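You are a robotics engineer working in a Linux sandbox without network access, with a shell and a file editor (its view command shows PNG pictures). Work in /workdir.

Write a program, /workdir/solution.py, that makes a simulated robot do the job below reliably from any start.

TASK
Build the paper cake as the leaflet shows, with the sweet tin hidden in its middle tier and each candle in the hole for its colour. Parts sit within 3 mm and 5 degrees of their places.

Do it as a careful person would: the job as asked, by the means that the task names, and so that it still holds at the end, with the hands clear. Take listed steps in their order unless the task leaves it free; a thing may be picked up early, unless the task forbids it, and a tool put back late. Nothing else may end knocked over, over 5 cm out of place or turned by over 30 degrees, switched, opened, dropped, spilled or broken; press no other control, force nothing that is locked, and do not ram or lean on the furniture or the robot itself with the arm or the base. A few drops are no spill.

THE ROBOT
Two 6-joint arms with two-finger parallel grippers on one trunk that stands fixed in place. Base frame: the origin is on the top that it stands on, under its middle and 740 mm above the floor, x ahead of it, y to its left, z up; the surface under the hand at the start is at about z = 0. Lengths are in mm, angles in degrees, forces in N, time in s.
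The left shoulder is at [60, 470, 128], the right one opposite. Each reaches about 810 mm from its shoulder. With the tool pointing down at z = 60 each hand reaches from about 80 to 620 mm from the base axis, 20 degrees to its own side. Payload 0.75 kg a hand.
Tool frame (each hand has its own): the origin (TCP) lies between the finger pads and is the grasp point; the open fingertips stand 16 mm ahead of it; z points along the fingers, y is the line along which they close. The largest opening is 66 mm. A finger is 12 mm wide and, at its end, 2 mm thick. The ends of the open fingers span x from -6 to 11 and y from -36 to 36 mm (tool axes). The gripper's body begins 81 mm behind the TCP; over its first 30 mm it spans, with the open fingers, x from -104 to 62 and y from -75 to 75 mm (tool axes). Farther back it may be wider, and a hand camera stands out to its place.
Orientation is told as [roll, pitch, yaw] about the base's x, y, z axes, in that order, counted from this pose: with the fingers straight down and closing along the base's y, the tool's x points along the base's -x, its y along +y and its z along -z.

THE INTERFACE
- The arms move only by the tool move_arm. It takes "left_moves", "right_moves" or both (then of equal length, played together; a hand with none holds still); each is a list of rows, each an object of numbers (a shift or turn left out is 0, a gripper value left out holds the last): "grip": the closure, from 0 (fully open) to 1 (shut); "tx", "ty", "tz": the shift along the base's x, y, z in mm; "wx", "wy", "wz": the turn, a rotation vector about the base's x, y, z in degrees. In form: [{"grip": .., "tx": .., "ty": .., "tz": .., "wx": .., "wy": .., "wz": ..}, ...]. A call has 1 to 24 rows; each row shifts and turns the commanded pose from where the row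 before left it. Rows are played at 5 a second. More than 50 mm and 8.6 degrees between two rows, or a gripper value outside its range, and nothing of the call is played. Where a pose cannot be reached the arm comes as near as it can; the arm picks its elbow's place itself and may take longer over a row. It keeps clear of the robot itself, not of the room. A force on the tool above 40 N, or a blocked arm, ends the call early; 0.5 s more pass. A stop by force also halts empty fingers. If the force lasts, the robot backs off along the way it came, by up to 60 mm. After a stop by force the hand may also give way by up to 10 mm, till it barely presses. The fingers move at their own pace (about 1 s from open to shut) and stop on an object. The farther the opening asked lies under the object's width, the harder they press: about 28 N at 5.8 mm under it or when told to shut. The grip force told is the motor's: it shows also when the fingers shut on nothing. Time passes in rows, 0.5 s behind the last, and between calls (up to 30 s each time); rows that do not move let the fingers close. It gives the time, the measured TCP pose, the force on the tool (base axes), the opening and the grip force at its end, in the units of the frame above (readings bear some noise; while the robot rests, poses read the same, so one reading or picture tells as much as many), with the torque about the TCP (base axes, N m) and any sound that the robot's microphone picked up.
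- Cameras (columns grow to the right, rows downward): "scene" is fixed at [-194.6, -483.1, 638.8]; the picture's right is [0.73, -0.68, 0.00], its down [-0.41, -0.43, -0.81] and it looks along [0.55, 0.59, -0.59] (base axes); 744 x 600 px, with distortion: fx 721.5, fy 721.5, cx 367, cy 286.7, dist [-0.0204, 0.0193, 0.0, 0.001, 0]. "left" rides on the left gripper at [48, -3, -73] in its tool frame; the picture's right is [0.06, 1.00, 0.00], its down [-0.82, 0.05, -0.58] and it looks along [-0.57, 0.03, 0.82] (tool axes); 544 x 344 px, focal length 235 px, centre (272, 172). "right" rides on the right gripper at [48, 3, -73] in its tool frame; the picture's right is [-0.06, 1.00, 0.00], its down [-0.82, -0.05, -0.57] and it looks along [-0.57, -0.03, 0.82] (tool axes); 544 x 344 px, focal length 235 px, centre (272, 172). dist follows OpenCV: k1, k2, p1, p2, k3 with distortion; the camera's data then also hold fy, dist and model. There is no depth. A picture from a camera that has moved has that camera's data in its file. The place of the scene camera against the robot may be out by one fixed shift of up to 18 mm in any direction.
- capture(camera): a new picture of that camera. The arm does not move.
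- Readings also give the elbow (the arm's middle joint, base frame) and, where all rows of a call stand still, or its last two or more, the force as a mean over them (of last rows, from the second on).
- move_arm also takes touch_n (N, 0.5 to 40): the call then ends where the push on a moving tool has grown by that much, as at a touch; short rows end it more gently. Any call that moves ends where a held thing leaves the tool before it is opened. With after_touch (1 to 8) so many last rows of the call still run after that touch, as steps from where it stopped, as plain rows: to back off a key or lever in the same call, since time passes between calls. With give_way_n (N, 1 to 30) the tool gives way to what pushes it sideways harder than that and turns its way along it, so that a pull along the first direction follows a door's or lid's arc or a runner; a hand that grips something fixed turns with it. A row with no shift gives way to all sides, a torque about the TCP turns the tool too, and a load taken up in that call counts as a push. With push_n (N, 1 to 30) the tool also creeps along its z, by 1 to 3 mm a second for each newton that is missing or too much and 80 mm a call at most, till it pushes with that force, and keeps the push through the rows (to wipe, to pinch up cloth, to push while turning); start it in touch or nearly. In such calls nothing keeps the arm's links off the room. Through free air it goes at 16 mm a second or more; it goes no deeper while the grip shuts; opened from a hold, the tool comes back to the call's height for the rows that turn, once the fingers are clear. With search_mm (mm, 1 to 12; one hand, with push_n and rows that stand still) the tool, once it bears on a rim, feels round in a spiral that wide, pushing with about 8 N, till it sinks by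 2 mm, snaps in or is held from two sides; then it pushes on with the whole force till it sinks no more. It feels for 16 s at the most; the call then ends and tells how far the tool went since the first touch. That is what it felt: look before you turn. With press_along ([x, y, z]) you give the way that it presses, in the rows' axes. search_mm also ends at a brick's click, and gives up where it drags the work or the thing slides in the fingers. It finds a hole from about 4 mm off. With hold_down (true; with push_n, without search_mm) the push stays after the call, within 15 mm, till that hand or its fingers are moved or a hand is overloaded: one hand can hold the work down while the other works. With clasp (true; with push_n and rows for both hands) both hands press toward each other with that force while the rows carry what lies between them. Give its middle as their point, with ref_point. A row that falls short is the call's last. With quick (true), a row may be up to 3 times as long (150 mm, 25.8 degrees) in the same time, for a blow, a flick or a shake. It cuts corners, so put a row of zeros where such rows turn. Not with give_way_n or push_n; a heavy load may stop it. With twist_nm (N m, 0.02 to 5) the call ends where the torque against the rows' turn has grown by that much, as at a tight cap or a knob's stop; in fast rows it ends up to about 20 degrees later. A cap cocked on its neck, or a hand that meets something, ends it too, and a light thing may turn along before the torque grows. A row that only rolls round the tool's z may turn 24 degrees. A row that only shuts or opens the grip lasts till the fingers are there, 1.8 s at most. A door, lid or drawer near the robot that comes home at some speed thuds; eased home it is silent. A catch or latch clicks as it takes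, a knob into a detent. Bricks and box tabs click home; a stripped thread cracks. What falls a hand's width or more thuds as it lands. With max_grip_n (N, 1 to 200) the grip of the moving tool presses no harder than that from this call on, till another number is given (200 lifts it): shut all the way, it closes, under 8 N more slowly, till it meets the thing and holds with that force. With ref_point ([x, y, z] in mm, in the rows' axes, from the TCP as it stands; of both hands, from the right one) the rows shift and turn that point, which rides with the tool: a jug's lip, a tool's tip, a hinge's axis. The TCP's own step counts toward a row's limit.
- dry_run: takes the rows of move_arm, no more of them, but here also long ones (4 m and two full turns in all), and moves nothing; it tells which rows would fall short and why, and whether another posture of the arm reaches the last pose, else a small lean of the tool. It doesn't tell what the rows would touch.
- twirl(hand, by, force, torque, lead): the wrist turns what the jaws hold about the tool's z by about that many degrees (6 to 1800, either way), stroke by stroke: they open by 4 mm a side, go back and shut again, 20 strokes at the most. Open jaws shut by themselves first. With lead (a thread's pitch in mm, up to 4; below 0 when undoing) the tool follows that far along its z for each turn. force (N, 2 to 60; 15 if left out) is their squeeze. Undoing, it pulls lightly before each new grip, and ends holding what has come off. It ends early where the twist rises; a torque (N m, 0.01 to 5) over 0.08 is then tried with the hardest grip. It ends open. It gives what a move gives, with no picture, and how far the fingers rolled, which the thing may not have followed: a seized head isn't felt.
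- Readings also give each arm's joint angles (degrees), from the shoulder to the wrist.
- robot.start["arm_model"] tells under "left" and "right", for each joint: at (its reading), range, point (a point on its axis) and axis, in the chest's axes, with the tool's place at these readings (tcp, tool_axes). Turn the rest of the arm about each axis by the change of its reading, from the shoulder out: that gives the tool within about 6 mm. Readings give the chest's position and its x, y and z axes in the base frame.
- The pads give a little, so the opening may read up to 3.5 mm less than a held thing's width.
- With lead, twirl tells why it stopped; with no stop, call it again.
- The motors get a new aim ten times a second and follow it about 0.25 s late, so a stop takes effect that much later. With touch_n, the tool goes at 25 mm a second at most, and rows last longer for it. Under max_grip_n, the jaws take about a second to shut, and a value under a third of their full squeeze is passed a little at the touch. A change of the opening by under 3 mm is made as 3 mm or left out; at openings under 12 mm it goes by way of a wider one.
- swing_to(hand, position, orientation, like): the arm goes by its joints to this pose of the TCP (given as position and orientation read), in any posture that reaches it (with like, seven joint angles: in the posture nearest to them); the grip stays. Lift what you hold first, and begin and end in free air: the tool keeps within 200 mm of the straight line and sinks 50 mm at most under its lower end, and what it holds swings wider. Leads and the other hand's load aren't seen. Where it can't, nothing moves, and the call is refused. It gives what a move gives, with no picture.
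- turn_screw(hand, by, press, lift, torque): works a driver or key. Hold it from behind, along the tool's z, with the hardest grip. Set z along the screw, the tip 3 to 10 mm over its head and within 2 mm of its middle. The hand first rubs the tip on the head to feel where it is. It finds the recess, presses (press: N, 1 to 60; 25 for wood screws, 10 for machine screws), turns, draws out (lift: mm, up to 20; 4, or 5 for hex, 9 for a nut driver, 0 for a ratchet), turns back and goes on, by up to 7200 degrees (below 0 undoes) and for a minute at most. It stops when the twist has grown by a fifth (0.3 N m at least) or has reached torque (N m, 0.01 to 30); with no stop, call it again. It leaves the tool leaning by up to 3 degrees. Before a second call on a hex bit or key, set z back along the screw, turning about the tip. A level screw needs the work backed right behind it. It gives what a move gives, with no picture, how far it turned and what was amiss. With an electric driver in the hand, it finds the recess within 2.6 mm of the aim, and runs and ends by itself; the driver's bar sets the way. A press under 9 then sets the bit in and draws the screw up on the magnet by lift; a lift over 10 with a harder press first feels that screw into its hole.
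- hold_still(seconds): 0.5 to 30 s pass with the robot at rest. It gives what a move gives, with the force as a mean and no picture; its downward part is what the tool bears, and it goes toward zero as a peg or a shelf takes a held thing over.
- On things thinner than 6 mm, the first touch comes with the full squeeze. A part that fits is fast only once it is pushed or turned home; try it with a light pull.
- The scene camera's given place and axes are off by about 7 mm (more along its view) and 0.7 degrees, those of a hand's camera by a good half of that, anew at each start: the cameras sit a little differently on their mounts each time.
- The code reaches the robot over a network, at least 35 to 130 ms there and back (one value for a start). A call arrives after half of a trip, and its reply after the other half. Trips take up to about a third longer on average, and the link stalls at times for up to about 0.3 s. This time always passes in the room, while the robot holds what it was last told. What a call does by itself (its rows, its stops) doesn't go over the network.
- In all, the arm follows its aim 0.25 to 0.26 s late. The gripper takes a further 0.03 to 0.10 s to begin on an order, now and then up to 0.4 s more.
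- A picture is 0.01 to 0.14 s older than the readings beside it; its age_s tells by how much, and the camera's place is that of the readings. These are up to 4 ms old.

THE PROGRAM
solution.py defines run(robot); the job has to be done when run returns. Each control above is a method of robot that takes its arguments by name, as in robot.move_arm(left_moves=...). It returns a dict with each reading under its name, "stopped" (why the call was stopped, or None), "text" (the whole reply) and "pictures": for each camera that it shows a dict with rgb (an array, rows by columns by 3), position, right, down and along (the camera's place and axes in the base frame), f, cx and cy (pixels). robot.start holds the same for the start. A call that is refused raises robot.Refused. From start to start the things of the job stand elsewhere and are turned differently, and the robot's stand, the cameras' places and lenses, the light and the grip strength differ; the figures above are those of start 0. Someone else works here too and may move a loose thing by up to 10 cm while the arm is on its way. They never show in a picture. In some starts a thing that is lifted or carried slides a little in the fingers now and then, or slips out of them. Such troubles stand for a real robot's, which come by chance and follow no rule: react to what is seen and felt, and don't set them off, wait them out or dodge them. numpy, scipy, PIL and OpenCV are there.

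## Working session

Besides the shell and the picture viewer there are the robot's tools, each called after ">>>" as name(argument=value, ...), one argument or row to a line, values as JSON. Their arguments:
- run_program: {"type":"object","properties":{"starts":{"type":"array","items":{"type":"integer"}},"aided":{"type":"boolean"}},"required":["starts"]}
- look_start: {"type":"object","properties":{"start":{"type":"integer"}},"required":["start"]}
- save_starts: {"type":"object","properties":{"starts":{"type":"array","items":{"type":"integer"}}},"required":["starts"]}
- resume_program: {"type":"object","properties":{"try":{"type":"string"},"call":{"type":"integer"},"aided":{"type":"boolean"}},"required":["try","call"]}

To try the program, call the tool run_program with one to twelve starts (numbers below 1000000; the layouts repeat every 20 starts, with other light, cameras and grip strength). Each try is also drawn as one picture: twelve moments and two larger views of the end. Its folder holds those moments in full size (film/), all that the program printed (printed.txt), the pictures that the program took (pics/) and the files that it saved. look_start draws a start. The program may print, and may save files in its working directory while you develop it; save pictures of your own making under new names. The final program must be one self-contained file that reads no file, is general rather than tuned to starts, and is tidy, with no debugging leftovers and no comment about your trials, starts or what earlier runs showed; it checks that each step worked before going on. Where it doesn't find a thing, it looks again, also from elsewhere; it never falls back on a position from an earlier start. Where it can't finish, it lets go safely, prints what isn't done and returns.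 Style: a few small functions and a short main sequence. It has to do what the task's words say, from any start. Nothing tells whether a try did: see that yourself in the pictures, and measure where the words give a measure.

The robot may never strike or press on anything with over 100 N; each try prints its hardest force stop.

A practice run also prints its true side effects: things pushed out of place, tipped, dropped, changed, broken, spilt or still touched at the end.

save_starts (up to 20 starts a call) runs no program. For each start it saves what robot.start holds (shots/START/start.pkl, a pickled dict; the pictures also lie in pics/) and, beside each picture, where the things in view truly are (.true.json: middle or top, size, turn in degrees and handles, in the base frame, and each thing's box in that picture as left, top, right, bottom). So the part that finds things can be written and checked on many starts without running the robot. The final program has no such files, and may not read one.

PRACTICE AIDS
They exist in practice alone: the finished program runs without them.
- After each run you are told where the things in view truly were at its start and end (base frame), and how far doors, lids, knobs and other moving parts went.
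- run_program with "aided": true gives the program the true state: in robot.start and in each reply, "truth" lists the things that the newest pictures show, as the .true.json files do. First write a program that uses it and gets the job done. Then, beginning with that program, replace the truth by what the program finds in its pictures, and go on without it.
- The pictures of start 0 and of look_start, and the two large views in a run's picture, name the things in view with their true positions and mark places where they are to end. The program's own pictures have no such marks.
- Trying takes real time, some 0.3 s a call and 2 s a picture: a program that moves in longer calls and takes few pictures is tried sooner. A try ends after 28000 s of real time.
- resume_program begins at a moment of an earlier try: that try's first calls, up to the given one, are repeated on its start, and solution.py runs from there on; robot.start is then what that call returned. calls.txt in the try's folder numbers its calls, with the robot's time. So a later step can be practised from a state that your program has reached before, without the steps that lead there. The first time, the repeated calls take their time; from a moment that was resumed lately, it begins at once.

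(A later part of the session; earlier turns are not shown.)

```bash
cd /workdir && cat src/a_geom.py src/b_parts.py
```

```text
import contextlib
import functools
import itertools
from collections import Counter, namedtuple

import cv2
import numpy as np
from scipy.optimize import least_squares
from scipy.sparse.csgraph import dijkstra
from scipy.spatial.distance import cdist
from scipy.spatial.transform import Rotation

norm = np.linalg.norm
UP = np.array([0.0, 0.0, 1.0])
RANDOM = np.random.default_rng(1)


class Trouble(Exception):
    """A step went wrong in a way that a fresh look may put right."""


class BadGrip(Trouble):
    """A step went wrong in a way that a fresh grip may put right."""


# ---------------------------------------------------------------- poses and arm kinematics

def spin(axis, angle):
    """Rotation matrices about a coordinate axis (0, 1 or 2), one for each angle in radians."""
    i, j = (axis + 1) % 3, (axis + 2) % 3
    turn = np.zeros(np.shape(angle) + (3, 3))
    turn[..., axis, axis] = 1
    turn[..., i, i] = turn[..., j, j] = np.cos(angle)
    turn[..., j, i] = np.sin(angle)
    turn[..., i, j] = -turn[..., j, i]
    return turn


def frame(turn=np.eye(3), place=(0, 0, 0)):
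    pose = np.zeros(np.broadcast_shapes(np.shape(turn)[:-2], np.shape(place)[:-1]) + (4, 4))
    pose[..., :3, :3], pose[..., :3, 3], pose[..., 3, 3] = turn, place, 1
    return pose


def inverse(pose):
    back = np.swapaxes(pose[..., :3, :3], -1, -2)
    return frame(back, -(back @ pose[..., :3, 3:])[..., 0])


def apply(pose, points):
    return np.asarray(points, float) @ np.swapaxes(pose[..., :3, :3], -1, -2) + (
        pose[:3, 3] if pose.ndim == 2 else pose[..., None, :3, 3])


def shifted(pose, by):
    return frame(place=by) @ pose


def to_pose(six):
    """A pose from a rotation vector in degrees and a shift; to_six is the reverse."""
    return frame(Rotation.from_rotvec(six[..., :3], degrees=True).as_matrix(), six[..., 3:])


def to_six(pose):
    return np.concatenate([Rotation.from_matrix(pose[..., :3, :3]).as_rotvec(degrees=True), pose[..., :3, 3]], -1)


def tilt(pose):
    return np.degrees(np.arccos(np.clip(pose[2, 2], -1, 1)))


def level(pose):
    """A pose stood flat on the table."""
    return frame(spin(2, np.arctan2(pose[1, 0], pose[0, 0])), pose[:3, 3] * [1, 1, 0])


def note(*what):
    pass


def unit(vectors):
    return vectors / (norm(vectors, axis=-1, keepdims=True) + 1e-9)


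def ramp(value, low, high):
    return np.clip((value - low) / (high - low), 0, 1)


TOOL_DOWN = np.diag([-1.0, 1.0, -1.0])
UPPER_ARM, FOREARM, HAND = np.array([59.55, 0, 300]), 300, 200
JOINT_LOW = np.radians([-74, -80, 33, -160, 16, -160])
JOINT_HIGH = np.radians([74, 63, 165, 160, 116, 160])


def forward(joints):
    """Tool pose and elbow from the shoulder. Joints: waist, shoulder, elbow, forearm roll, wrist pitch, wrist roll."""
    q = np.moveaxis(joints, -1, 0)
    upper = spin(2, q[0]) @ spin(1, q[1])
    fore = upper @ spin(1, q[2] - np.pi / 2)
    tool = fore @ spin(0, q[3]) @ spin(1, q[4] + np.pi / 2) @ spin(2, q[5])
    elbow = upper @ UPPER_ARM
    return frame(tool, elbow + FOREARM * fore[..., 0] + HAND * tool[..., 2]), elbow


def backward(pose):
    """Joints for a tool pose, elbow up and wrist bent down. Out of reach gives a straight elbow."""
    wrist = pose[..., :3, 3] - HAND * pose[..., :3, 2]
    upper, crank = norm(UPPER_ARM), np.arctan2(UPPER_ARM[0], UPPER_ARM[2])
    bend = np.arccos(np.clip(((wrist ** 2).sum(-1) - upper ** 2 - FOREARM ** 2) / (2 * upper * FOREARM), -1, 1))
    waist = np.arctan2(wrist[..., 1], wrist[..., 0])
    lean = (np.arctan2(norm(wrist[..., :2], axis=-1), wrist[..., 2])
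            - np.arctan2(FOREARM * np.sin(bend), upper + FOREARM * np.cos(bend)))
    rest = np.swapaxes(spin(2, waist) @ spin(1, lean + bend - np.pi / 2), -1, -2) @ pose[..., :3, :3]
    return np.stack([waist, lean - crank, bend + crank, np.arctan2(rest[..., 1, 2], -rest[..., 2, 2]),
                     np.arccos(np.clip(rest[..., 0, 2], -1, 1)), np.arctan2(rest[..., 0, 1], -rest[..., 0, 0])], -1)


def leaning(heading, lean, roll=0.0):
    """Tool axes with the fingers leaning from straight down toward a heading (radians)."""
    return spin(2, heading) @ spin(1, -np.asarray(lean)) @ spin(2, roll) @ TOOL_DOWN


# ---------------------------------------------------------------- what the things look like

# Paints as (hue, hue tolerance, least saturation, most saturation, brightness from which it counts in full).
PAINTS = {
    "red": (2, 11, 0.56, 1, 0.1), "orange": (25, 8, 0.7, 1, 0.1), "yellow": (49, 9, 0.58, 1, 0.1),
    "green": (115, 32, 0.3, 1, 0.1), "blue": (224, 20, 0.36, 1, 0.1), "purple": (278, 20, 0.42, 1, 0.1),
    "pink": (340, 15, 0.28, 0.56, 0.1), "teal": (138, 42, 0.18, 0.45, 0.1), "lilac": (298, 40, 0.16, 0.36, 0.1),
    "gold": (39, 8, 0.74, 1, 0.1), "wood": (31, 13, 0.3, 0.75, 0.1), "pale": (0, 360, -1, 0.24, 1),
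    "crimson": (353, 11, 0.55, 1, 0.1), "bright crimson": (353, 11, 0.55, 1, 0.6),
}
PAINT_TABLE = np.array(list(PAINTS.values()), float)
CANDLE_PAINTS = ("red", "orange", "yellow", "green", "blue", "purple", "pink")
SQUARE = np.array([[1, 1, 0], [-1, 1, 0], [-1, -1, 0], [1, -1, 0]], float)

Tube = namedtuple("Tube", "radius low high bore", defaults=[-1e3])
Block = namedtuple("Block", "middle half")
# The line along which the pads may bear: its lowest and highest z, the width there, its y, and the yaws that are alike.
Hold = namedtuple("Hold", "low high width offset yaws", defaults=[0, np.radians(np.arange(0, 360, 15))])
# edges: place, direction, way into the paint, normal, paint. skin: place, normal, area, paint.
Surface = namedtuple("Surface", "edges skin band", defaults=[np.zeros((0, 8)), None])


def samples(paint, points, *columns):
    columns = [np.broadcast_to(column, (len(points), np.shape(column)[-1])) for column in columns]
    return np.hstack([points, *columns, np.full((len(points), 1), list(PAINTS).index(paint))])


def spokes(count):
    return spin(2, np.arange(count) * 2 * np.pi / count)[..., 0]


def ring(radius, centre, paint, inside=True, facing=UP):
    """A round edge with the paint inside or outside it."""
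    out = spokes(int(np.clip(radius * 1.5, 12, 48)))
    return Surface(samples(paint, centre + radius * out, np.cross(UP, out), -out if inside else out, facing))


def filled(edges, area, halo=0):
    """A flat face within the edges; halo is the width of a border that has to look different."""
    points, middle, paint = edges[:, :3], edges[:, :3].mean(0), list(PAINTS)[int(edges[0, 12])]
    inner = np.vstack([middle + size * (points[first::step] - middle)
                       for size, first, step in ((0.92, 0, 2), (0.72, 1, 2), (0.4, 0, 3))])
    skin = [samples(paint, inner, edges[0, 9:12], [area / len(inner)])]
    if halo:
        skin.append(samples(paint, points - halo * edges[:, 6:9], edges[0, 9:12], [-0.6 * area / len(points)]))
    return Surface(edges, np.vstack(skin))


def disc(radius, height, paint, facing=UP, halo=0):
    return filled(ring(radius, height * UP, paint, True, facing).edges, np.pi * radius ** 2, halo)


def face(corners, paint, count, halo=0):
    """A flat face whose corners run anticlockwise; count is the number of samples on each side."""
    following = np.roll(corners, -1, 0)
    area = np.cross(corners, following).sum(0) / 2
    steps = (np.arange(count)[:, None] + 0.5) / count
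    return filled(np.vstack([samples(paint, a + steps * (b - a), unit(b - a), unit(np.cross(area, b - a)), unit(area))
                             for a, b in zip(corners, following)]), norm(area), halo)


def band(radius, low, high, paint, rims=(True, True)):
    """The side of a cylinder; rims tells whether its lower and upper ends show as edges."""
    out, few = spokes(int(np.clip(radius * 1.5, 16, 48))), spokes(int(np.clip(radius, 8, 20)))
    edges = [samples(paint, radius * out + height * UP, np.cross(UP, out), inward, out)[:len(out) * shows]
             for height, inward, shows in zip((low, high), (UP, -UP), rims)]
    heights = np.linspace(low, high, int((high - low) / 7) + 3)[1:-1]
    area = 2 * np.pi * radius * (high - low) / len(few) / len(heights)
    skin = [samples(paint, radius * few + height * UP, few, [area]) for height in heights]
    return Surface(np.vstack(edges), np.vstack(skin), (radius, low, high, paint))


def weighed(surface, weight):
    """Only the skin of a surface, counting so much; below 0 it counts against its paint."""
    return Surface(np.zeros((0, 13)), surface.skin * [1, 1, 1, 1, 1, 1, weight, 1])


def stalk(radius, length, paint):
    return band(radius, 0, length, paint, (True, False))._replace(skin=np.zeros((0, 8)))


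class Shape:
    """Solids for room and sight, painted surfaces for the cameras, and the tilts (degrees) it can rest at."""

    def __init__(self, name, solids, surfaces=(), tilts=(0,), hold=None):
        self.name, self.solids, self.tilts, self.hold = name, solids, tilts, hold
        self.edges = np.vstack([surface.edges for surface in surfaces] + [np.zeros((0, 13))])
        self.skin = np.vstack([surface.skin for surface in surfaces] + [np.zeros((0, 8))])
        self.bands = [surface.band for surface in surfaces if surface.band]
        self.hull = np.vstack([solid.middle + solid.half * np.array(list(itertools.product((-1, 0, 1), repeat=3)))
                               if isinstance(solid, Block) else
                               np.vstack([solid.radius * spokes(int(4 + solid.radius / 3)) + height * UP
                                          for height in (solid.low, (solid.low + solid.high) / 2, solid.high)])
                               for solid in solids])
        self.middle = (self.hull.min(0) + self.hull.max(0)) / 2 * UP
        self.size = norm(self.hull - self.middle, axis=1).max()

    def distance(self, points):
        """How far points in its own frame lie outside it; negative inside."""
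        x, y, z = np.ascontiguousarray(points.T)
        nearest, radial = np.inf, np.sqrt(x * x + y * y)
        for solid in self.solids:
            if isinstance(solid, Block):
                past = [np.abs(values - middle) - half for values, middle, half in zip((x, y, z), *solid)]
            else:
                past = [np.maximum(radial - solid.radius, solid.bore - radial), np.maximum(solid.low - z, z - solid.high)]
            outside = np.sqrt(sum(np.maximum(values, 0) ** 2 for values in past))
            nearest = np.minimum(nearest, outside + np.minimum(functools.reduce(np.maximum, past), 0))
        return nearest

    def outline(self, eye):
        """The edges that face an eye, with the side contours of the cylinders."""
        edges = [self.edges[(unit(eye - self.edges[:, :3]) * self.edges[:, 9:12]).sum(1) > 0.15]]
        for radius, low, high, paint in self.bands:
            if norm(eye[:2]) > 1.5 * radius and high - low > 4:
                heights = np.linspace(low, high, int((high - low) / 3) + 4)[1:-1, None]
                for side in (1, -1):
                    out = spin(2, np.arctan2(eye[1], eye[0]) + side * np.arccos(radius / norm(eye[:2])))[:, 0]
                    edges.append(samples(paint, radius * out + heights * UP, UP, -out, out))
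        return np.vstack(edges)


def tray(name, inner_parts):
    """Things stand in it, so only its border counts: wood inside and none outside."""
    rims = [Block((0, y, 7), (130, 2, 7.5)) for y in (-113, 113)] + [Block((x, 0, 7), (2, 115, 7.5)) for x in (-128, 128)]
    edges = face(SQUARE * [130, 115, 0] + 14 * UP, "wood", 20).edges
    border = [samples("wood", edges[::2, :3] + inward * edges[::2, 6:9], UP, [np.sign(inward)]) for inward in (-25, -8, 4, 16)]
    return Shape(name, [Block((0, 0, 4), (130, 115, 4))] + rims + inner_parts, [Surface(edges, np.vstack(border[::-1]))])


def candle(paint):
    """Its foot may be sunk in a hole, so only its edges count there."""
    return Shape(paint + " candle", [Tube(5.7, 0, 62), Tube(2.5, 62, 76)],
                 [band(5.7, 0, 62, paint)._replace(skin=band(5.7, 14, 62, paint).skin), disc(5.7, 62, paint),
                  ring(5.7, 0 * UP, paint, True, -UP), weighed(band(5.7, 64, 80, paint), -0.5),
                  band(2.2, 64, 72, "gold", (False, False))._replace(band=None)], (0, 90), Hold(2, 62, 11))


def star():
    corners = np.array([(10.5 if k % 2 else 24) * way for k, way in enumerate(spokes(10)[:, [1, 2, 0]])]) + 50 * UP
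    front, back = corners + [0, 4, 0], corners - [0, 4, 0]
    rim = [face(np.array([front[k], front[k - 1], back[k - 1], back[k]]), "gold", 2) for k in range(10)]
    return Shape("star", [Tube(3, 0, 40), Block((0, 0, 52), (23, 4, 22))],
                 [face(front, "gold", 4), face(back[::-1], "gold", 4), stalk(2.9, 32, "wood")] + rim,
                 (0, 90), Hold(43, 62, 8, 0, np.radians([0, 180])))


BOARD_TOP, TIER_TOP, BOSS_TOP, LID_TOP = 12.0, 60.2, 68.0, 106.0
CANDLE_HOLES = {paint: spin(2, np.radians(210 - 40 * k)) @ [66, 0, TIER_TOP] for k, paint in enumerate(CANDLE_PAINTS)}
ROSE_HOLES = 80 * SQUARE + BOARD_TOP * UP
CAKE = Shape("cake base", [Block((0, 0, 6), (100, 100, 6)), Tube(80, BOARD_TOP, TIER_TOP), Tube(43.5, TIER_TOP, BOSS_TOP)],
             [ring(79.9, TIER_TOP * UP, "pale"), band(80, 15, 44, "pink", (True, False)),
              ring(80.2, BOARD_TOP * UP, "pale", False), face(100.2 * SQUARE + BOARD_TOP * UP, "pale", 14)]
             + [ring(radius, hole, paint, radius > 10) for paint, hole in CANDLE_HOLES.items() for radius in (11.9, 6.0)]
             + [ring(3.9, hole, "pale", False) for hole in ROSE_HOLES])
TIN = Shape("sweet tin", [Tube(21, 0, 13), Tube(22, 13, 18)],
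            [band(21, 1.3, 13, "red", (True, False)), band(22, 13.5, 17.4, "red", (False, False)),
             Surface(ring(21.7, 17.9 * UP, "red").edges, disc(22, 18, "red").skin[:16]), disc(21, 0, "red", -UP)],
            (0, 90, 180), Hold(1, 17, 43.5))
DRUM = Shape("drum", [Tube(47, 0, 42, 44)],
             [band(47.4, 2.6, 25, "teal", (True, False)), ring(47.3, 42 * UP, "pale"), ring(44, 42 * UP, "pale", False),
              ring(44, 0 * UP, "pale", False, -UP)],
             (0, 90, 180), Hold(2, 42, 3, 45.5))
LID = Shape("lid", [Tube(43.5, 0, 6), Tube(49, 6, 10), Tube(16.2, 10, 24)],
            [disc(49.2, 10, "pale", halo=6), ring(16.3, 24.2 * UP, "pale")], (0, 20), Hold(10, 24, 34))
TOP_TIER = Shape("top tier", [Tube(27, 0, 38)],
                 [band(27, 2.8, 23, "lilac", (True, False)), disc(27.1, 38, "pale"), ring(3.1, 38 * UP, "pale", False),
                  disc(27.1, 0, "pale", -UP), ring(16.9, 0 * UP, "pale", False, -UP)],
                 (0, 90, 180), Hold(2, 38, 54))
STAR = star()
CANDLES = {paint: candle(paint) for paint in CANDLE_PAINTS}
ROSE = Shape("rose", [Tube(3.7, 0, 8.3), Tube(13.2, 8.3, 10), Tube(12, 10, 22)],
             [band(11.8, 10, 22, "crimson"), disc(12, 22.2, "crimson"), band(12.8, 8.3, 9.3, "green", (True, False)),
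              disc(12.8, 8.3, "green", -UP), stalk(3.7, 8.3, "green"),
              weighed(band(11.8, 10, 22, "bright crimson"), 0.7), weighed(disc(12, 22.2, "bright crimson"), -0.7)],
             (0, 41, 65, 90, 135, 180), Hold(8.5, 24.3, 26))
PARTS = [TIN, DRUM, LID, TOP_TIER, STAR, *CANDLES.values(), *[ROSE] * 4]
TRAY = tray("tray", [Block((0, 0, 7), (2.5, 115, 7.5))])
RACK_TRAY = tray("rack tray", [Block((x, 0, 11), (12, 100, 11)) for x in (-85.5, 0, 85.5)])
BACK_WALL = Shape("room kept for the leaflet", [Block((0, 6, 151), (450, 6, 150))])
TRUNK = Shape("trunk", [Tube(70, 0, 100), Tube(45, 100, 800)])


class Thing:
    """A shape and where it is: in the room, or riding on a hand or on the cake."""

    def __init__(self, shape, pose=None):
        self.shape, self.carrier, self.local = shape, None, pose

    @property
    def pose(self):
        return self.local if self.carrier is None else self.carrier.pose @ self.local

    def put(self, pose, carrier=None):
        local = pose if carrier is None else inverse(carrier.pose) @ pose
        self.carrier, self.local = carrier, to_pose(to_six(local))  # the round trip keeps the axes square

    @property
    def middle(self):
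        return apply(self.pose, self.shape.middle)


def distance(things, points, most):
    """How far each point is from the nearest of the things, up to most."""
    flat = points.reshape(-1, 3)
    gaps, squares = np.full(len(flat), float(most)), np.einsum("ij,ij->i", flat, flat)
    for thing in things:
        middle = thing.middle
        near = np.flatnonzero(squares - flat @ (2 * middle) < (thing.shape.size + most) ** 2 - middle @ middle)
        if len(near):
            gaps[near] = np.minimum(gaps[near], thing.shape.distance(apply(inverse(thing.pose), flat[near])))
    return gaps.reshape(points.shape[:-1])


def hidden(things, points, eyes, start=1.5):
    """Whether the things stand between each point and its eye."""
    ray = eyes - points
    reach = np.minimum(start + np.cumsum(np.minimum(np.arange(40), 8.0)), norm(ray, axis=-1, keepdims=True))
    return distance(things, points[..., None, :] + reach[..., None] * unit(ray)[..., None, :], 0).min(-1) < -0.4
```

```bash
cd /workdir && cat src/c_vision.py
```

```text
# ---------------------------------------------------------------- seeing

def likeness(rgb, paints):
    """How much each colour looks like a paint (rows of PAINT_TABLE), from 0 to 1."""
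    hue, saturation, value = np.moveaxis(cv2.cvtColor(np.maximum(rgb, 1e-3), cv2.COLOR_RGB2HSV), -1, 0)
    middle, tolerance, least, most, bright = np.moveaxis(np.asarray(paints, np.float32), -1, 0)
    off = np.abs((hue - middle + 180) % 360 - 180)
    return (ramp(off, 1.5 * tolerance, 0.7 * tolerance) * ramp(saturation, least - np.clip(0.35 * least, 0.01, 0.12), least + 0.03)
            * ramp(saturation, most + 0.1, most) * ramp(value, 0.03 + 0.12 * bright, bright))


# A finger's sections in the tool frame: z, least and most x, inner and outer y from half the opening.
FINGER = np.array([[16, -5, 5, 0, 2], [0, -11, 11, 1, 10], [-20, -21, 18, 4, 19], [-45, -32, 27, 7, 26],
                   [-58, -28, 27, 7, 29]])


class Picture:
    """A hand camera's picture. Its place follows the arm's calibration as that gets better."""

    def __init__(self, arm, shot):
        self.arm, self.joints, self.correction = arm, arm.read, np.eye(4)
        self.hands = {hand: hand.pose for hand in (arm, arm.other)}
        self.focal, self.centre = shot["f"], np.array([shot["cx"], shot["cy"]])
        self.rgb = cv2.GaussianBlur(shot["rgb"].astype(np.float32) / 255, (0, 0), 0.6)
        self.size = np.array(self.rgb.shape[1::-1])
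        self.fingers = self.finger_mask()
        self.maps = {}

    def finger_mask(self):
        mask = np.zeros(self.rgb.shape[:2], np.uint8)
        for side in (1, -1):
            corners = [[x, side * (self.arm.opening / 2 + y), row[0]] for row in FINGER for x in row[1:3] for y in row[3:]]
            pixels = self.pixels(apply(inverse(self.camera) @ self.arm.pose, corners))
            cv2.fillConvexPoly(mask, cv2.convexHull(pixels.astype(np.int32)), 1)
        return cv2.dilate(mask, np.ones((5, 5), np.uint8)) > 0

    @property
    def camera(self):
        return self.correction @ self.arm.camera(self.joints)

    def pixels(self, seen):
        return seen[..., :2] / np.maximum(seen[..., 2:], 1) * self.focal + self.centre

    def look_up(self, pixels):
        """Array indices of pixels, and whether they show the room rather than a finger or nothing."""
        inside = ((pixels > 3) & (pixels < self.size - 4)).all(-1)
        whole = np.where(inside[..., None], pixels + 0.5, 0).astype(int)
        index = whole[..., 1], whole[..., 0]
        return index, inside & ~self.fingers[index]

    def painted(self, points, paint):
        """The likeness to a paint where points show, and whether they show."""
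        if paint not in self.maps:
            self.maps[paint] = (255 * likeness(self.rgb, PAINTS[paint])).astype(np.uint8)
        index, shown = self.look_up(self.pixels(apply(inverse(self.camera), points)))
        return self.maps[paint][index] * shown / np.float32(255), shown

    def match(self, thing, reach, others):
        """Seeks a thing's edges near their places. Rows: point, plane it has to lie in (scaled to pixels), found."""
        camera, pose = self.camera, thing.pose
        edges = thing.shape.outline(apply(inverse(pose), camera[:3, 3]))
        to_camera = inverse(camera) @ pose
        seen = apply(to_camera, edges[:, :3])
        keep = self.look_up(self.pixels(seen))[1] & (seen[:, 2] > 30)
        keep[keep] = ~hidden(others, apply(pose, edges[keep, :3]), camera[:3, 3])
        edges, seen = edges[keep], seen[keep]
        if not len(edges):
            return np.zeros((0, 8))
        start = self.pixels(seen)
        along, inward = (self.pixels(seen + 0.1 * edges[:, k:k + 3] @ to_camera[:3, :3].T) - start for k in (3, 6))
        out = unit(along)[:, ::-1] * [1, -1]
        out *= -np.sign((out * inward).sum(1, keepdims=True))
        found, good = self.step_edges(start, out, edges[:, 12].astype(int), reach)
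        plane = np.c_[out * self.focal, -((found - self.centre) * out).sum(1)] / seen[:, 2:] @ camera[:3, :3].T
        return np.c_[apply(pose, edges[:, :3]), plane, plane @ camera[:3, 3], good]

    def step_edges(self, start, out, paints, reach):
        """Where each paint ends on a line through start, to a fraction of a pixel, and whether it does."""
        steps = np.arange(-reach - 2.5, reach + 2.6, 0.5)
        line = (start[:, None] + steps[:, None] * out[:, None]).astype(np.float32)
        colours = cv2.remap(self.rgb, line[..., 0], line[..., 1], cv2.INTER_CUBIC, borderMode=cv2.BORDER_REPLICATE)
        painted = likeness(colours, PAINT_TABLE[paints, None])
        contrast = norm(colours[:, 5:-3] - colours[:, 3:-5], axis=2)
        inner, outer, steps = painted[:, :-8], painted[:, 8:], steps[4:-4]
        peak = (contrast[:, 1:-1] >= contrast[:, :-2]) & (contrast[:, 1:-1] >= contrast[:, 2:])
        score = (contrast * np.maximum(inner - 0.75 * outer, 0) * np.exp(-0.5 * (steps / reach) ** 2))[:, 1:-1] * peak
        row, best = np.arange(len(start)), score.argmax(1) + 1
        before, top, after = (contrast[row, best + k] for k in (-1, 0, 1))
        offset = steps[best] + 0.25 * np.clip((after - before) / np.maximum(2 * top - before - after, 1e-5), -1, 1)
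        found = start + offset[:, None] * out
        return found, (score.max(1) > 0.003) & (top > 0.02) & (inner[row, best] > 0.25) & self.look_up(found)[1]


Fit = namedtuple("Fit", "pose information share count")


def fit(thing, pictures, room, doubt, reaches=(6, 3, 2), axes=None, start=None):
    """Lays the edges of a thing, and of what rides on it, onto the pictures.

    doubt tells how far it may be out: three turns and three shifts in the frame axes (its own if left out).
    """
    given, prior = thing.local, 1 / np.square(doubt)
    first = thing.pose if start is None else start
    origin = first if axes is None else axes
    group = [thing] + [other for other in room if other.carrier is thing]
    others = [other for other in set(room) | {thing} if other.shape is not STAR or thing.shape is not STAR]
    change = np.eye(4)
    for reach in reaches:
        thing.put(origin @ change @ inverse(origin) @ first, thing.carrier)
        rows = np.vstack([picture.match(member, reach, others) for picture in pictures for member in group])
        points, planes, levels = np.split(rows[rows[:, 7] > 0, :7], [3, 6], axis=1)
        points = apply(inverse(origin @ change), points)
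        for scale in np.maximum(reach * np.array([0.5, 0.3, 0.2, 0.2]), 0.4):
            miss = (apply(origin @ change, points) * planes).sum(1) - levels[:, 0]
            local = planes @ (origin @ change)[:3, :3]
            slope = np.c_[np.radians(np.cross(points, local)), local]
            weighted = slope.T / (1 + (miss / scale) ** 2) / 0.5 ** 2
            information = weighted @ slope
            pull = weighted @ miss + prior * to_six(change)
            change = change @ to_pose(-np.linalg.solve(information + np.diag(prior), pull))
    thing.local = given
    count = int((np.abs(miss) < 0.9).sum())
    return Fit(origin @ change @ inverse(origin) @ first, information, count / max(len(rows), 1), count)


def cover(shape, poses, pictures):
    """How well the shape's painted skin covers that paint in the pictures, for each pose: at best about 1."""
    skin, total = shape.skin, 0
    points, normals = apply(poses, skin[:, :3]), skin[:, 3:6] @ np.swapaxes(poses[:, :3, :3], 1, 2)
    for picture in pictures:
        weights = np.maximum((unit(picture.camera[:3, 3] - points) * normals).sum(-1), 0) * skin[:, 6]
        for paint in set(skin[:, 7]):
            own = skin[:, 7] == paint
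            painted, shown = picture.painted(points[:, own], list(PAINTS)[int(paint)])
            total = total + ((painted - 0.4) * shown * weights[:, own]).sum(1)
    return total / (0.15 * np.maximum(skin[:, 6], 0).sum() * len(pictures))


def guess_cake(picture):
    """The likeliest poses of the cake, from where its coloured flowers show on the plane of its top."""
    cell, margin = 3, 26
    xs, ys = np.arange(60, 720, cell), np.arange(-420, 420, cell)
    plane = np.stack(np.broadcast_arrays(xs[:, None], ys, TIER_TOP), -1)
    spots = {}
    for paint in CANDLE_PAINTS:
        narrow, wide = (cv2.GaussianBlur(picture.painted(plane, paint)[0], (0, 0), width / cell) for width in (7, 18))
        spots[paint] = np.sqrt(np.maximum(narrow - wide, 0))
    guesses = []
    for yaw in np.radians(np.arange(0, 360, 5)):
        score = 0
        for paint, hole in CANDLE_HOLES.items():
            i, j = np.round(spin(2, yaw)[:2] @ hole / cell).astype(int) + margin
            score = score + spots[paint][i:i + len(xs) - 2 * margin, j:j + len(ys) - 2 * margin]
        i, j = np.unravel_index(score.argmax(), score.shape)
        guesses.append((score[i, j], yaw, xs[i + margin], ys[j + margin]))
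    return [frame(spin(2, yaw), [x, y, 0]) for _, yaw, x, y in sorted(guesses, reverse=True)[:3]]


def likely_places(shape, pictures, others, count):
    """Where on the table or on the cake the pictures agree in showing the shape's paints."""
    cell, width = 4, max(7.0, 0.45 * np.ptp(shape.hull[:, 0]))
    xs, ys = np.arange(20, 700, cell), np.arange(-640, 640, cell)
    main = shape.skin[(shape.skin[:, 7] == shape.skin[0, 7]) & (shape.skin[:, 6] > 0)]
    places = []
    for support, height in ((0, 6 + main[:, 2].mean()), (0, 12), (TIER_TOP, 10), (LID_TOP, 10)):
        plane = np.stack(np.broadcast_arrays(xs[:, None], ys, support + height), -1)
        borne = distance(others, plane - height * UP, 9) < 5 if support else True
        votes, views = 0, 1
        for picture in pictures:
            nearness = np.minimum(300 / norm(plane - picture.camera[:3, 3], axis=-1), 1.5) ** 2
            painted, shown = picture.painted(plane, list(PAINTS)[int(main[0, 7])])
            votes, views = votes + painted * nearness, views + shown * nearness
        votes = np.where(borne & (distance(others, plane, 1) > 0), votes / views, 0)
        narrow, wide = (cv2.GaussianBlur(votes, (0, 0), size * width / cell) for size in (1, 2.5))
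        peaks = (narrow - wide >= cv2.dilate(narrow - wide, np.ones((9, 9)))) & (narrow - wide > 0.004)
        places += zip((narrow - wide)[peaks], map(tuple, plane[peaks]))
    kept = []
    for _, place in sorted(places, reverse=True):
        if all(norm(np.subtract(place, other) * [1, 1, 0.3]) > 1.5 * width for other in kept):
            kept.append(place)
    return np.array(kept[:count])


def resting(shape, values):
    """Poses from rows of the middle's x and y, the support's height, yaw and tilt (degrees)."""
    turn = spin(2, np.radians(values[:, 3])) @ spin(0, np.radians(values[:, 4]))
    return frame(turn, np.c_[values[:, :2] - (turn @ shape.middle)[:, :2],
                             values[:, 2] - (turn[:, 2] @ shape.hull.T).min(1)])


def evolve(shape, place, pictures, tilts):
    """The resting pose near a place that covers the paint best."""
    loose, spread = len(shape.tilts) > 1, 3 + 0.2 * shape.size
    supports = np.maximum([0, 8, place[2] - shape.middle[2], place[2] - 9], 0)
    values = np.c_[RANDOM.normal(place[:2], spread, (400, 2)), RANDOM.choice(supports, 400) * loose,
                   RANDOM.uniform(0, 360, 400), RANDOM.choice(tilts, 400)]
    for size in 0.72 ** np.arange(9):
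        best = values[np.argsort(-cover(shape, resting(shape, values), pictures))[:10]]
        steps = size * np.array([spread, spread, 6 * loose, 35, 14 * (len(tilts) > 1)]) * RANDOM.normal(size=(110, 5))
        values = np.vstack([best, np.repeat(best, 11, 0) + steps * (RANDOM.random((110, 5)) < 0.6)])
        values[:, 2] = np.maximum(values[:, 2], -3)
    return resting(shape, best[:1])[0]


def showing(point, pictures, others, count=5):
    """The nearest pictures with a clear view of a point."""
    clear = [picture for picture in pictures if picture.painted(point, "pale")[1]
             and not hidden(others, point, picture.camera[:3, 3], 12)]
    clear.sort(key=lambda picture: norm(picture.camera[:3, 3] - point))
    return [picture for picture in clear if picture.arm is clear[0].arm][:count]


Find = namedtuple("Find", "score pose covered share")


def assess(shape, pose, pictures, room):
    """Refines a guessed pose and tells how well the pictures bear it out."""
    doubt = [6, 6, 10, 5, 5, 5] if len(shape.tilts) > 1 else [0.3, 0.3, 5, 10, 10, 2]
    fitted = fit(Thing(shape, pose), pictures, room, doubt, (8, 4, 2), frame(place=apply(pose, shape.middle)))
    covered = cover(shape, fitted.pose[None], pictures)[0]
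    return Find(fitted.share * np.clip(covered, 0, 1), fitted.pose, covered, fitted.share)


def identify(shape, place, pictures, room):
    """The best account of a shape near a place, standing upright or lying in any way."""
    return max((assess(shape, evolve(shape, place, pictures, tilts), pictures, room) for tilts in ((0,), shape.tilts)),
               key=lambda find: find.score)


def recognise(shape, pictures, room):
    """Things of this shape that the pictures show and the room does not yet hold, the surest first."""
    others = [other for other in room if other.shape not in (TRAY, RACK_TRAY)]
    found = []
    for place in likely_places(shape, pictures, others, 8):
        views = showing(place, pictures, others, int(4 + shape.size / 20))
        if len(views) > 1:
            found.append(identify(shape, place, views, room))
    return sorted((find for find in found if distance(others, apply(find.pose, [shape.middle]), 9)[0] > 4),
                  key=lambda find: -find.score)
```

```bash
cd /workdir && echo '{}' > mode.json && cat src/d_arm.py src/e_room.py
```

```text
# ---------------------------------------------------------------- an arm

DEAD_BAND = np.radians([0.27, 0.62, 0.36, 0.12, 0.07, 0.27])  # how far friction holds each joint back
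WIDEST, GRIP_FORCE = 66.0, 18
# Balls that fill the hand, in the tool frame: x, y, z, radius. A finger's y counts from half the opening.
FINGER_BALLS = np.array([[x, radius, z, radius] for z, radius, xs in (
    (14.5, 1.5, (-3.5, 3.5)), (8, 2.7, (-5, 5)), (0, 4.7, (-6.5, 6.5)), (-10, 7, (-9, 7)), (-22, 9.5, (-13, 9)),
    (-35, 11.5, (-17, 12)), (-48, 13, (-20, 14)), (-66, 14, (-15, 6))) for x in xs])
HAND_BALLS = np.array([[x, y, -87, 15] for x in (-20, 9) for y in range(-66, 67, 22)] + [
    [52, 0, -82, 13], [32, 0, -88, 8], [-18, 0, -115, 32], [-58, 0, -120, 20], [-84, 8, -116, 25], [-84, -8, -116, 25],
    [0, 0, -160, 42], [0, 0, -200, 42]], float)


class Arm:
    """One arm. Its joints truly stand a fixed offset from their readings; poses here are true ones."""

    def __init__(self, robot, side):
        self.robot, self.side, self.other = robot, side, None
        self.shoulder = np.array(robot.start["arm_model"][side]["point"][1]) + robot.start["chest position"]
        self.errors = np.zeros(18)  # six joint offsets, then how the camera and the shoulder sit (see to_pose)
        self.take_readings(robot.start)
        shot = robot.start["pictures"][side]
        axes = Rotation.from_matrix(np.array([shot["right"], shot["down"], shot["along"]]).T).as_matrix()
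        self.mount = inverse(self.pose) @ frame(axes, shot["position"])
        self.lead = np.zeros(6)  # how far the command runs ahead of each joint to overcome its friction

    def take_readings(self, reply):
        turn = Rotation.from_euler("xyz", reply[self.side + "_orientation"], degrees=True).as_matrix()
        self.read = backward(frame(turn @ TOOL_DOWN, reply[self.side + "_position"] - self.shoulder))
        self.opening = reply[self.side + "_opening"]

    @property
    def joints(self):
        return self.read + np.radians(self.errors[:6])

    @property
    def base(self):
        return shifted(to_pose(self.errors[12:]), self.shoulder)

    @property
    def pose(self):
        return self.tool(self.joints)

    def tool(self, joints):
        return self.base @ forward(joints)[0]

    def solve(self, poses):
        return backward(inverse(self.base) @ poses)

    def camera(self, read, errors=None):
        errors = self.errors if errors is None else errors
        tool = to_pose(errors[12:]) @ forward(read + np.radians(errors[:6]))[0]
        return shifted(tool @ to_pose(errors[6:12]) @ self.mount, self.shoulder)

    def reaches(self, joints, margin=0.0):
        read = joints - np.radians(self.errors[:6])
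        return ((read > JOINT_LOW + margin) & (read < JOINT_HIGH - margin)).all(-1)

    def look(self):
        return Picture(self, self.robot.capture(camera=self.side)["pictures"][self.side])

    def body(self, joints, opening, load=np.zeros((0, 3))):
        """Centres and radii of balls that fill the hand, points that it carries, and the arm, for rows of joints."""
        finger = FINGER_BALLS + [0, opening / 2, 0, 0]
        hand = np.vstack([finger, finger * [1, -1, 1, 1], HAND_BALLS, np.c_[load, np.zeros(len(load))]])
        tool, elbow = forward(joints)
        along = np.linspace(0.15, 1, 6)[:, None]
        forearm = (1 - along) * apply(tool, [[0, 0, -HAND]]) + along * elbow[:, None]
        crank = spin(2, joints[:, 0]) @ spin(1, joints[:, 1]) @ (UPPER_ARM * UP)
        centres = np.concatenate([apply(tool, hand[:, :3]), forearm, crank[:, None], 0.7 * crank[:, None]], 1)
        return apply(self.base, centres), np.r_[hand[:, 3], [42] * 8]

    def balls(self):
        centres, radii = self.body(self.joints[None], self.opening)
        return centres[0], radii

    def command(self, aimed):
        """The pose to ask for to get these readings, allowing for friction and for how far gravity bends each joint."""
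        tool, elbow = forward(aimed)
        out = spin(2, aimed[0])[:, 0]
        wrist, hand = tool[:3, 3] - HAND * tool[:3, 2], tool[:3, 3] - 110 * tool[:3, 2]
        roll_axis = unit(wrist - elbow)
        twist = np.cross(UP, hand - wrist)
        sag = [0, out @ (3.0 * elbow + 0.7 * wrist + 1.3 * hand), out @ (0.7 * wrist + 1.3 * hand - 2.0 * elbow),
               9 * twist @ roll_axis, 3 * twist @ unit(np.cross(roll_axis, tool[:3, 2])), 0]
        return forward(aimed + self.lead - np.radians(sag) / 1000)[0]

    def play(self, path):
        """Follows joint positions, one a row."""
        aimed = self.read
        for part in np.array_split(np.vstack([path, path[-1:]]) - np.radians(self.errors[:6]), 1 + len(path) // 24):
            poses = [self.command(aimed)]
            for target in part:
                moves = np.abs(target - aimed) > 1e-4
                self.lead = np.where(moves, np.sign(target - aimed) * DEAD_BAND, self.lead)
                aimed = np.where(moves, target, aimed)
                poses.append(self.command(aimed))
            poses = np.array(poses)
            self.send(np.c_[np.diff(poses[:, :3, 3], axis=0), to_six(poses[1:] @ inverse(poses[:-1]))[:, :3]])
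            if strides(forward(np.array([aimed, self.read]))[0])[0] > 30:
                raise Trouble(f"the {self.side} arm fell short")

    def send(self, rows, keys=("tx", "ty", "tz", "wx", "wy", "wz"), **options):
        moves = {self.side + "_moves": [dict(zip(keys, map(float, row))) for row in rows]}
        try:
            reply = self.robot.move_arm(**moves, **options)
        except self.robot.Refused as refusal:
            raise Trouble(f"a move of the {self.side} arm was refused: {refusal}") from refusal
        idle = self.other.read
        self.take_readings(reply)
        self.other.take_readings(reply)
        self.other.lead = np.clip(self.other.lead + idle - self.other.read, -DEAD_BAND, DEAD_BAND)
        if reply["stopped"]:
            self.lead = np.zeros(6)
            raise Trouble(f"the {self.side} arm stopped: {reply['stopped']}")

    def follow(self, path, speeds):
        """Plays a finely sampled path at so many mm a row, easing in and out."""
        gone = np.r_[0, np.cumsum(strides(self.tool(path)) + 1e-6)]
        speeds = np.minimum(speeds, np.minimum(4 + 0.9 * gone, 1.5 + 1.2 * (gone[-1] - gone)))
        speeds = (speeds + 0.7 * np.abs(gone - gone[:, None])).min(1)
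        time = np.r_[0, np.cumsum(np.diff(gone) / speeds[1:])]
        marks = np.linspace(0, time[-1], int(time[-1]) + 2)[1:]
        self.play(np.stack([np.interp(marks, time, column) for column in path.T], 1))

    def line(self, pose, speed=5):
        """Moves the tool straight to a pose."""
        self.follow(self.solve(self.pose @ to_pose(to_six(inverse(self.pose) @ pose) * np.linspace(0, 1, 30)[:, None])), speed)

    def shift(self, steps):
        """Plain shifts, one a row. Nothing is allowed for, so the same shifts lag in the same way each time."""
        for change in np.diff(self.solve(shifted(self.pose, np.cumsum([0 * UP, *steps], 0))), axis=0):
            self.lead = np.clip(self.lead + change, -DEAD_BAND, DEAD_BAND)
        self.send([*steps, 0 * UP])

    def line_up(self, point, place, within):
        """Brings a point on the tool to a place by coming down on it again and again, less the miss.

        Each round backs the three big joints right through their friction, so that all rounds end alike.
        """
        rates = (self.solve(shifted(self.pose, np.eye(3))) - self.joints).T[:3]
        ways = np.array([np.copysign(1, self.lead[0]), 1, 1])
        back = np.linalg.solve(rates, -ways * np.maximum(2.6 * DEAD_BAND[:3] + 8 * ways * rates[:, 2], 0))
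        miss = apply(self.pose, point) - place
        for gain in (0.7, 1, 0.7, 0.6, 0.6, 0.6, 0.6):
            self.shift([8 * UP + back - gain * miss, 0 * UP, -0.6 * back, -0.4 * back, *descent(8)])
            miss = apply(self.pose, point) - place
            note("miss", miss)
            if norm(miss * [1, 1, 0.15]) < within:
                break
            miss[2] *= gain > 0.6 or miss[2] < 0

    def lower(self, point, height, most_lag):
        """Sinks till a point on the tool is at a height or is held up. Returns how far it has stayed behind."""
        lag = 0
        while apply(self.pose, point)[2] > height and lag < most_lag:
            before = apply(self.pose, point)
            step = np.clip(before[2] - height + 0.5, 1.5, 2 * most_lag - lag)
            self.shift(descent(step))
            lag = max(lag + step + apply(self.pose, point)[2] - before[2], 0)
            note("lower", step, lag, apply(self.pose, point) - before)
        return lag

    def hoist(self, by):
        """Lifts the tool with the shoulder alone, so that it does not drag what it rests on."""
        self.play(self.joints[None] - [0, by / norm((self.pose[:3, 3] - self.shoulder)[:2]), 0, 0, 0, 0])

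    def open_to(self, width, **options):
        self.send([[np.clip(1 - width / WIDEST, 0, 1)]], ["grip"], **options)

    def grasp(self):
        """Shuts the fingers and waits till they have stopped."""
        for _ in range(6):
            before = self.opening
            self.open_to(0, max_grip_n=GRIP_FORCE)
            if before - self.opening < 0.3:
                break


def descent(by):
    """Steps down that slow toward the end."""
    steps = np.minimum(1.5 + 0.5 * np.arange(20), 4)
    steps = steps[:1 + np.searchsorted(steps.cumsum(), by)][::-1]
    return -(steps * by / steps.sum())[:, None] * UP


def strides(poses):
    """The length of each step along poses, a degree counting as 5 mm."""
    steps = inverse(poses[..., :-1, :, :]) @ poses[..., 1:, :, :]
    angle = np.arccos(np.clip((np.trace(steps, axis1=-2, axis2=-1) - 2) / 2, -1, 1))
    return np.maximum(norm(steps[..., :3, 3], axis=-1), 5 * np.degrees(angle))


# ---------------------------------------------------------------- moving through the room

HOVER = 45  # how far a hand comes down and goes up in a straight line


class Room:
    """The two arms and all that is known to stand on the table."""

    def __init__(self, robot):
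        self.arms = Arm(robot, "left"), Arm(robot, "right")
        self.arms[0].other, self.arms[1].other = self.arms[::-1]
        self.things = [Thing(TRUNK, np.eye(4))]
        self.floor = 100.0  # free moves stay above this height; it is lowered once the table has been surveyed
        self.pictures, self.cake = [], Thing(CAKE, frame(place=[350, 0, 0]))

    def load(self, arm):
        return next((thing for thing in self.things if thing.carrier is arm), None)

    def all(self, shape):
        return [thing for thing in self.things if thing.shape is shape]

    def without(self, thing):
        return [other for other in self.things if other is not thing]

    def gaps(self, arm, joints, opening, things, alone=False):
        """The free room around each ball of an arm and its load, up to 35 mm, for rows of joints."""
        load = self.load(arm)
        carried = apply(load.local, load.shape.hull) if load in things else np.zeros((0, 3))
        centres, radii = arm.body(joints, opening, carried)
        x, y, z = np.moveaxis(centres, -1, 0)
        gaps = np.min([distance([thing for thing in things if thing is not load], centres, 80),
                       z - self.floor * (not alone), 590 - np.abs(y), 660 - x, x + 160], 0)
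        if not alone:
            balls, sizes = arm.other.balls()
            if self.load(arm.other):
                balls, sizes = np.vstack([balls, balls - HOVER * UP]), np.tile(sizes, 2)
            near = ((centres > balls.min(0) - 150) & (centres < balls.max(0) + 150)).all(-1)
            gaps[near] = np.minimum(gaps[near], (cdist(centres[near], balls) - sizes - 15).min(1))
        return np.minimum(gaps - radii, 35)

    def ways_out(self, arm, joints, extra):
        """Postures above and behind a posture, and some extra ones anywhere around it."""
        pose = arm.tool(joints)
        back = unit((arm.shoulder - pose[:3, 3]) * [1, 1, 0])
        shifts = np.array([40 * UP, 90 * UP, 160 * UP, 60 * UP + 40 * back, 120 * UP + 70 * back, 180 * UP + 130 * back,
                           -70 * pose[:3, 2], *RANDOM.normal(40 * UP, 60, (extra, 3))])
        ways = arm.solve(shifted(pose, shifts))
        return ways[arm.reaches(ways)]

    def route(self, arm, goal, extra=0):
        """The roomiest short way of an arm to a posture, or None."""
        nodes = np.vstack([arm.joints, goal, parked(arm), *(self.ways_out(arm, end, extra) for end in (arm.joints, goal))])
        pairs = np.triu_indices(len(nodes), 1)
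        counts = 10 + (np.abs(nodes[pairs[0]] - nodes[pairs[1]]) @ [14, 14, 10, 6, 6, 3]).astype(int)
        paths = np.vstack([np.linspace(nodes[a], nodes[b], count) for a, b, count in zip(*pairs, counts)])
        gaps = self.gaps(arm, paths, arm.opening, self.things).min(1)
        steps = np.r_[strides(arm.tool(paths)), 0]
        steps[counts.cumsum() - 1] = 0
        worst = gaps - 0.3 * np.minimum(steps, 40) - min(gaps[0] - 3, gaps[counts[0] - 1] - 3, 0)
        costs = np.zeros((len(nodes), len(nodes)))
        costs[pairs] = 15 + np.add.reduceat(steps * (1 + (12 / np.maximum(worst, 0.1)) ** 3), counts.cumsum() - counts)
        total, before = dijkstra(costs, False, 1, True)
        if total[0] > 1e6:
            return None
        route = [0]
        while route[-1] != 1:
            route.append(before[route[-1]])
        return np.vstack([np.linspace(nodes[a], nodes[b], 40) for a, b in zip(route, route[1:])])

    def travel(self, arm, *goals):
        """Takes an arm to the first of the postures that it has a free way to, slowly where things are near."""
        for extra, which in [(0, which) for which in range(len(goals))] + [(12, 0)] * 2:
            path = self.route(arm, goals[which], extra)
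            if path is not None:
                arm.follow(path, np.clip(0.9 * self.gaps(arm, path, arm.opening, self.things).min(1), 5, 29))
                return which
        raise Trouble(f"no free way for the {arm.side} arm")

    def visit(self, arm, postures, merits):
        """Takes an arm to the best posture, or to a lesser one if the way is barred. Returns its index."""
        ranked = np.argsort(-merits)[::1 + len(merits) // 16]
        return ranked[self.travel(arm, *postures[ranked])]

    def park(self, arm):
        if np.abs(arm.joints - parked(arm)).max() > 0.1:
            self.travel(arm, parked(arm))

    def vantages(self, arm, point, span, ignore=None):
        """Postures with a clear look at a point from about span away, and the direction of each look."""
        count = 4000
        heading = np.arctan2(*(point - arm.shoulder)[1::-1])
        turns = leaning(heading + RANDOM.uniform(-1.9, 1.9, count), RANDOM.uniform(-0.2, 1.2, count),
                        RANDOM.vonmises(0, 0.8, count))
        camera = to_pose(arm.errors[6:12]) @ arm.mount
        looks = turns @ camera[:3, :3] @ unit(np.array([0, -0.24, 1]))
        eyes = point - looks * span * RANDOM.uniform(0.85, 1.25, (count, 1))
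        joints = arm.solve(frame(turns, eyes - turns @ camera[:3, 3]))
        keep = arm.reaches(joints, 0.03) & (looks[:, 2] < -0.3)
        keep[keep] = ~hidden(self.without(ignore), point, eyes[keep], 8)
        balls, radii = arm.other.balls()
        before = np.clip((point - balls) @ looks.T, 0, span)
        keep &= (norm((point - balls)[:, None] - before[..., None] * looks, axis=-1).T > radii).all(1)
        keep[keep] = self.gaps(arm, joints[keep], WIDEST, self.things).min(1) > 20
        return joints[keep], looks[keep]

    def view(self, arm, point, span, count, ignore=None, steep=0.7, unlike=np.zeros((0, 3))):
        """Pictures of a point along lines that cross each other, and the directions in unlike, at wide angles."""
        if not self.load(arm.other):
            self.park(arm.other)
        for further in (1, 1.3, 1.7, 2.2):
            joints, looks = self.vantages(arm, point, span * further, ignore)
            if len(joints) > 15:
                break
        pictures = []
        for _ in range(count if len(joints) else 0):
            crossing = norm(np.cross(looks[:, None], unlike), axis=-1).min(1, initial=0.9)
            best = self.visit(arm, joints, 2 * crossing - np.abs(looks[:, 2] + steep) - 0.1 * norm(joints - arm.joints, axis=1))
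            if arm.opening < WIDEST - 3:
                arm.open_to(WIDEST)
            pictures.append(arm.look())
            unlike = np.vstack([unlike, looks[best]])
        return pictures

    def nearer_arm(self, point):
        return min(self.arms, key=lambda arm: norm(arm.shoulder - point))


def parked(arm):
    side = np.sign(arm.shoulder[1])
    return arm.solve(frame(leaning(-0.4 * side, 0), arm.shoulder + [250, -70 * side, 140]))
```

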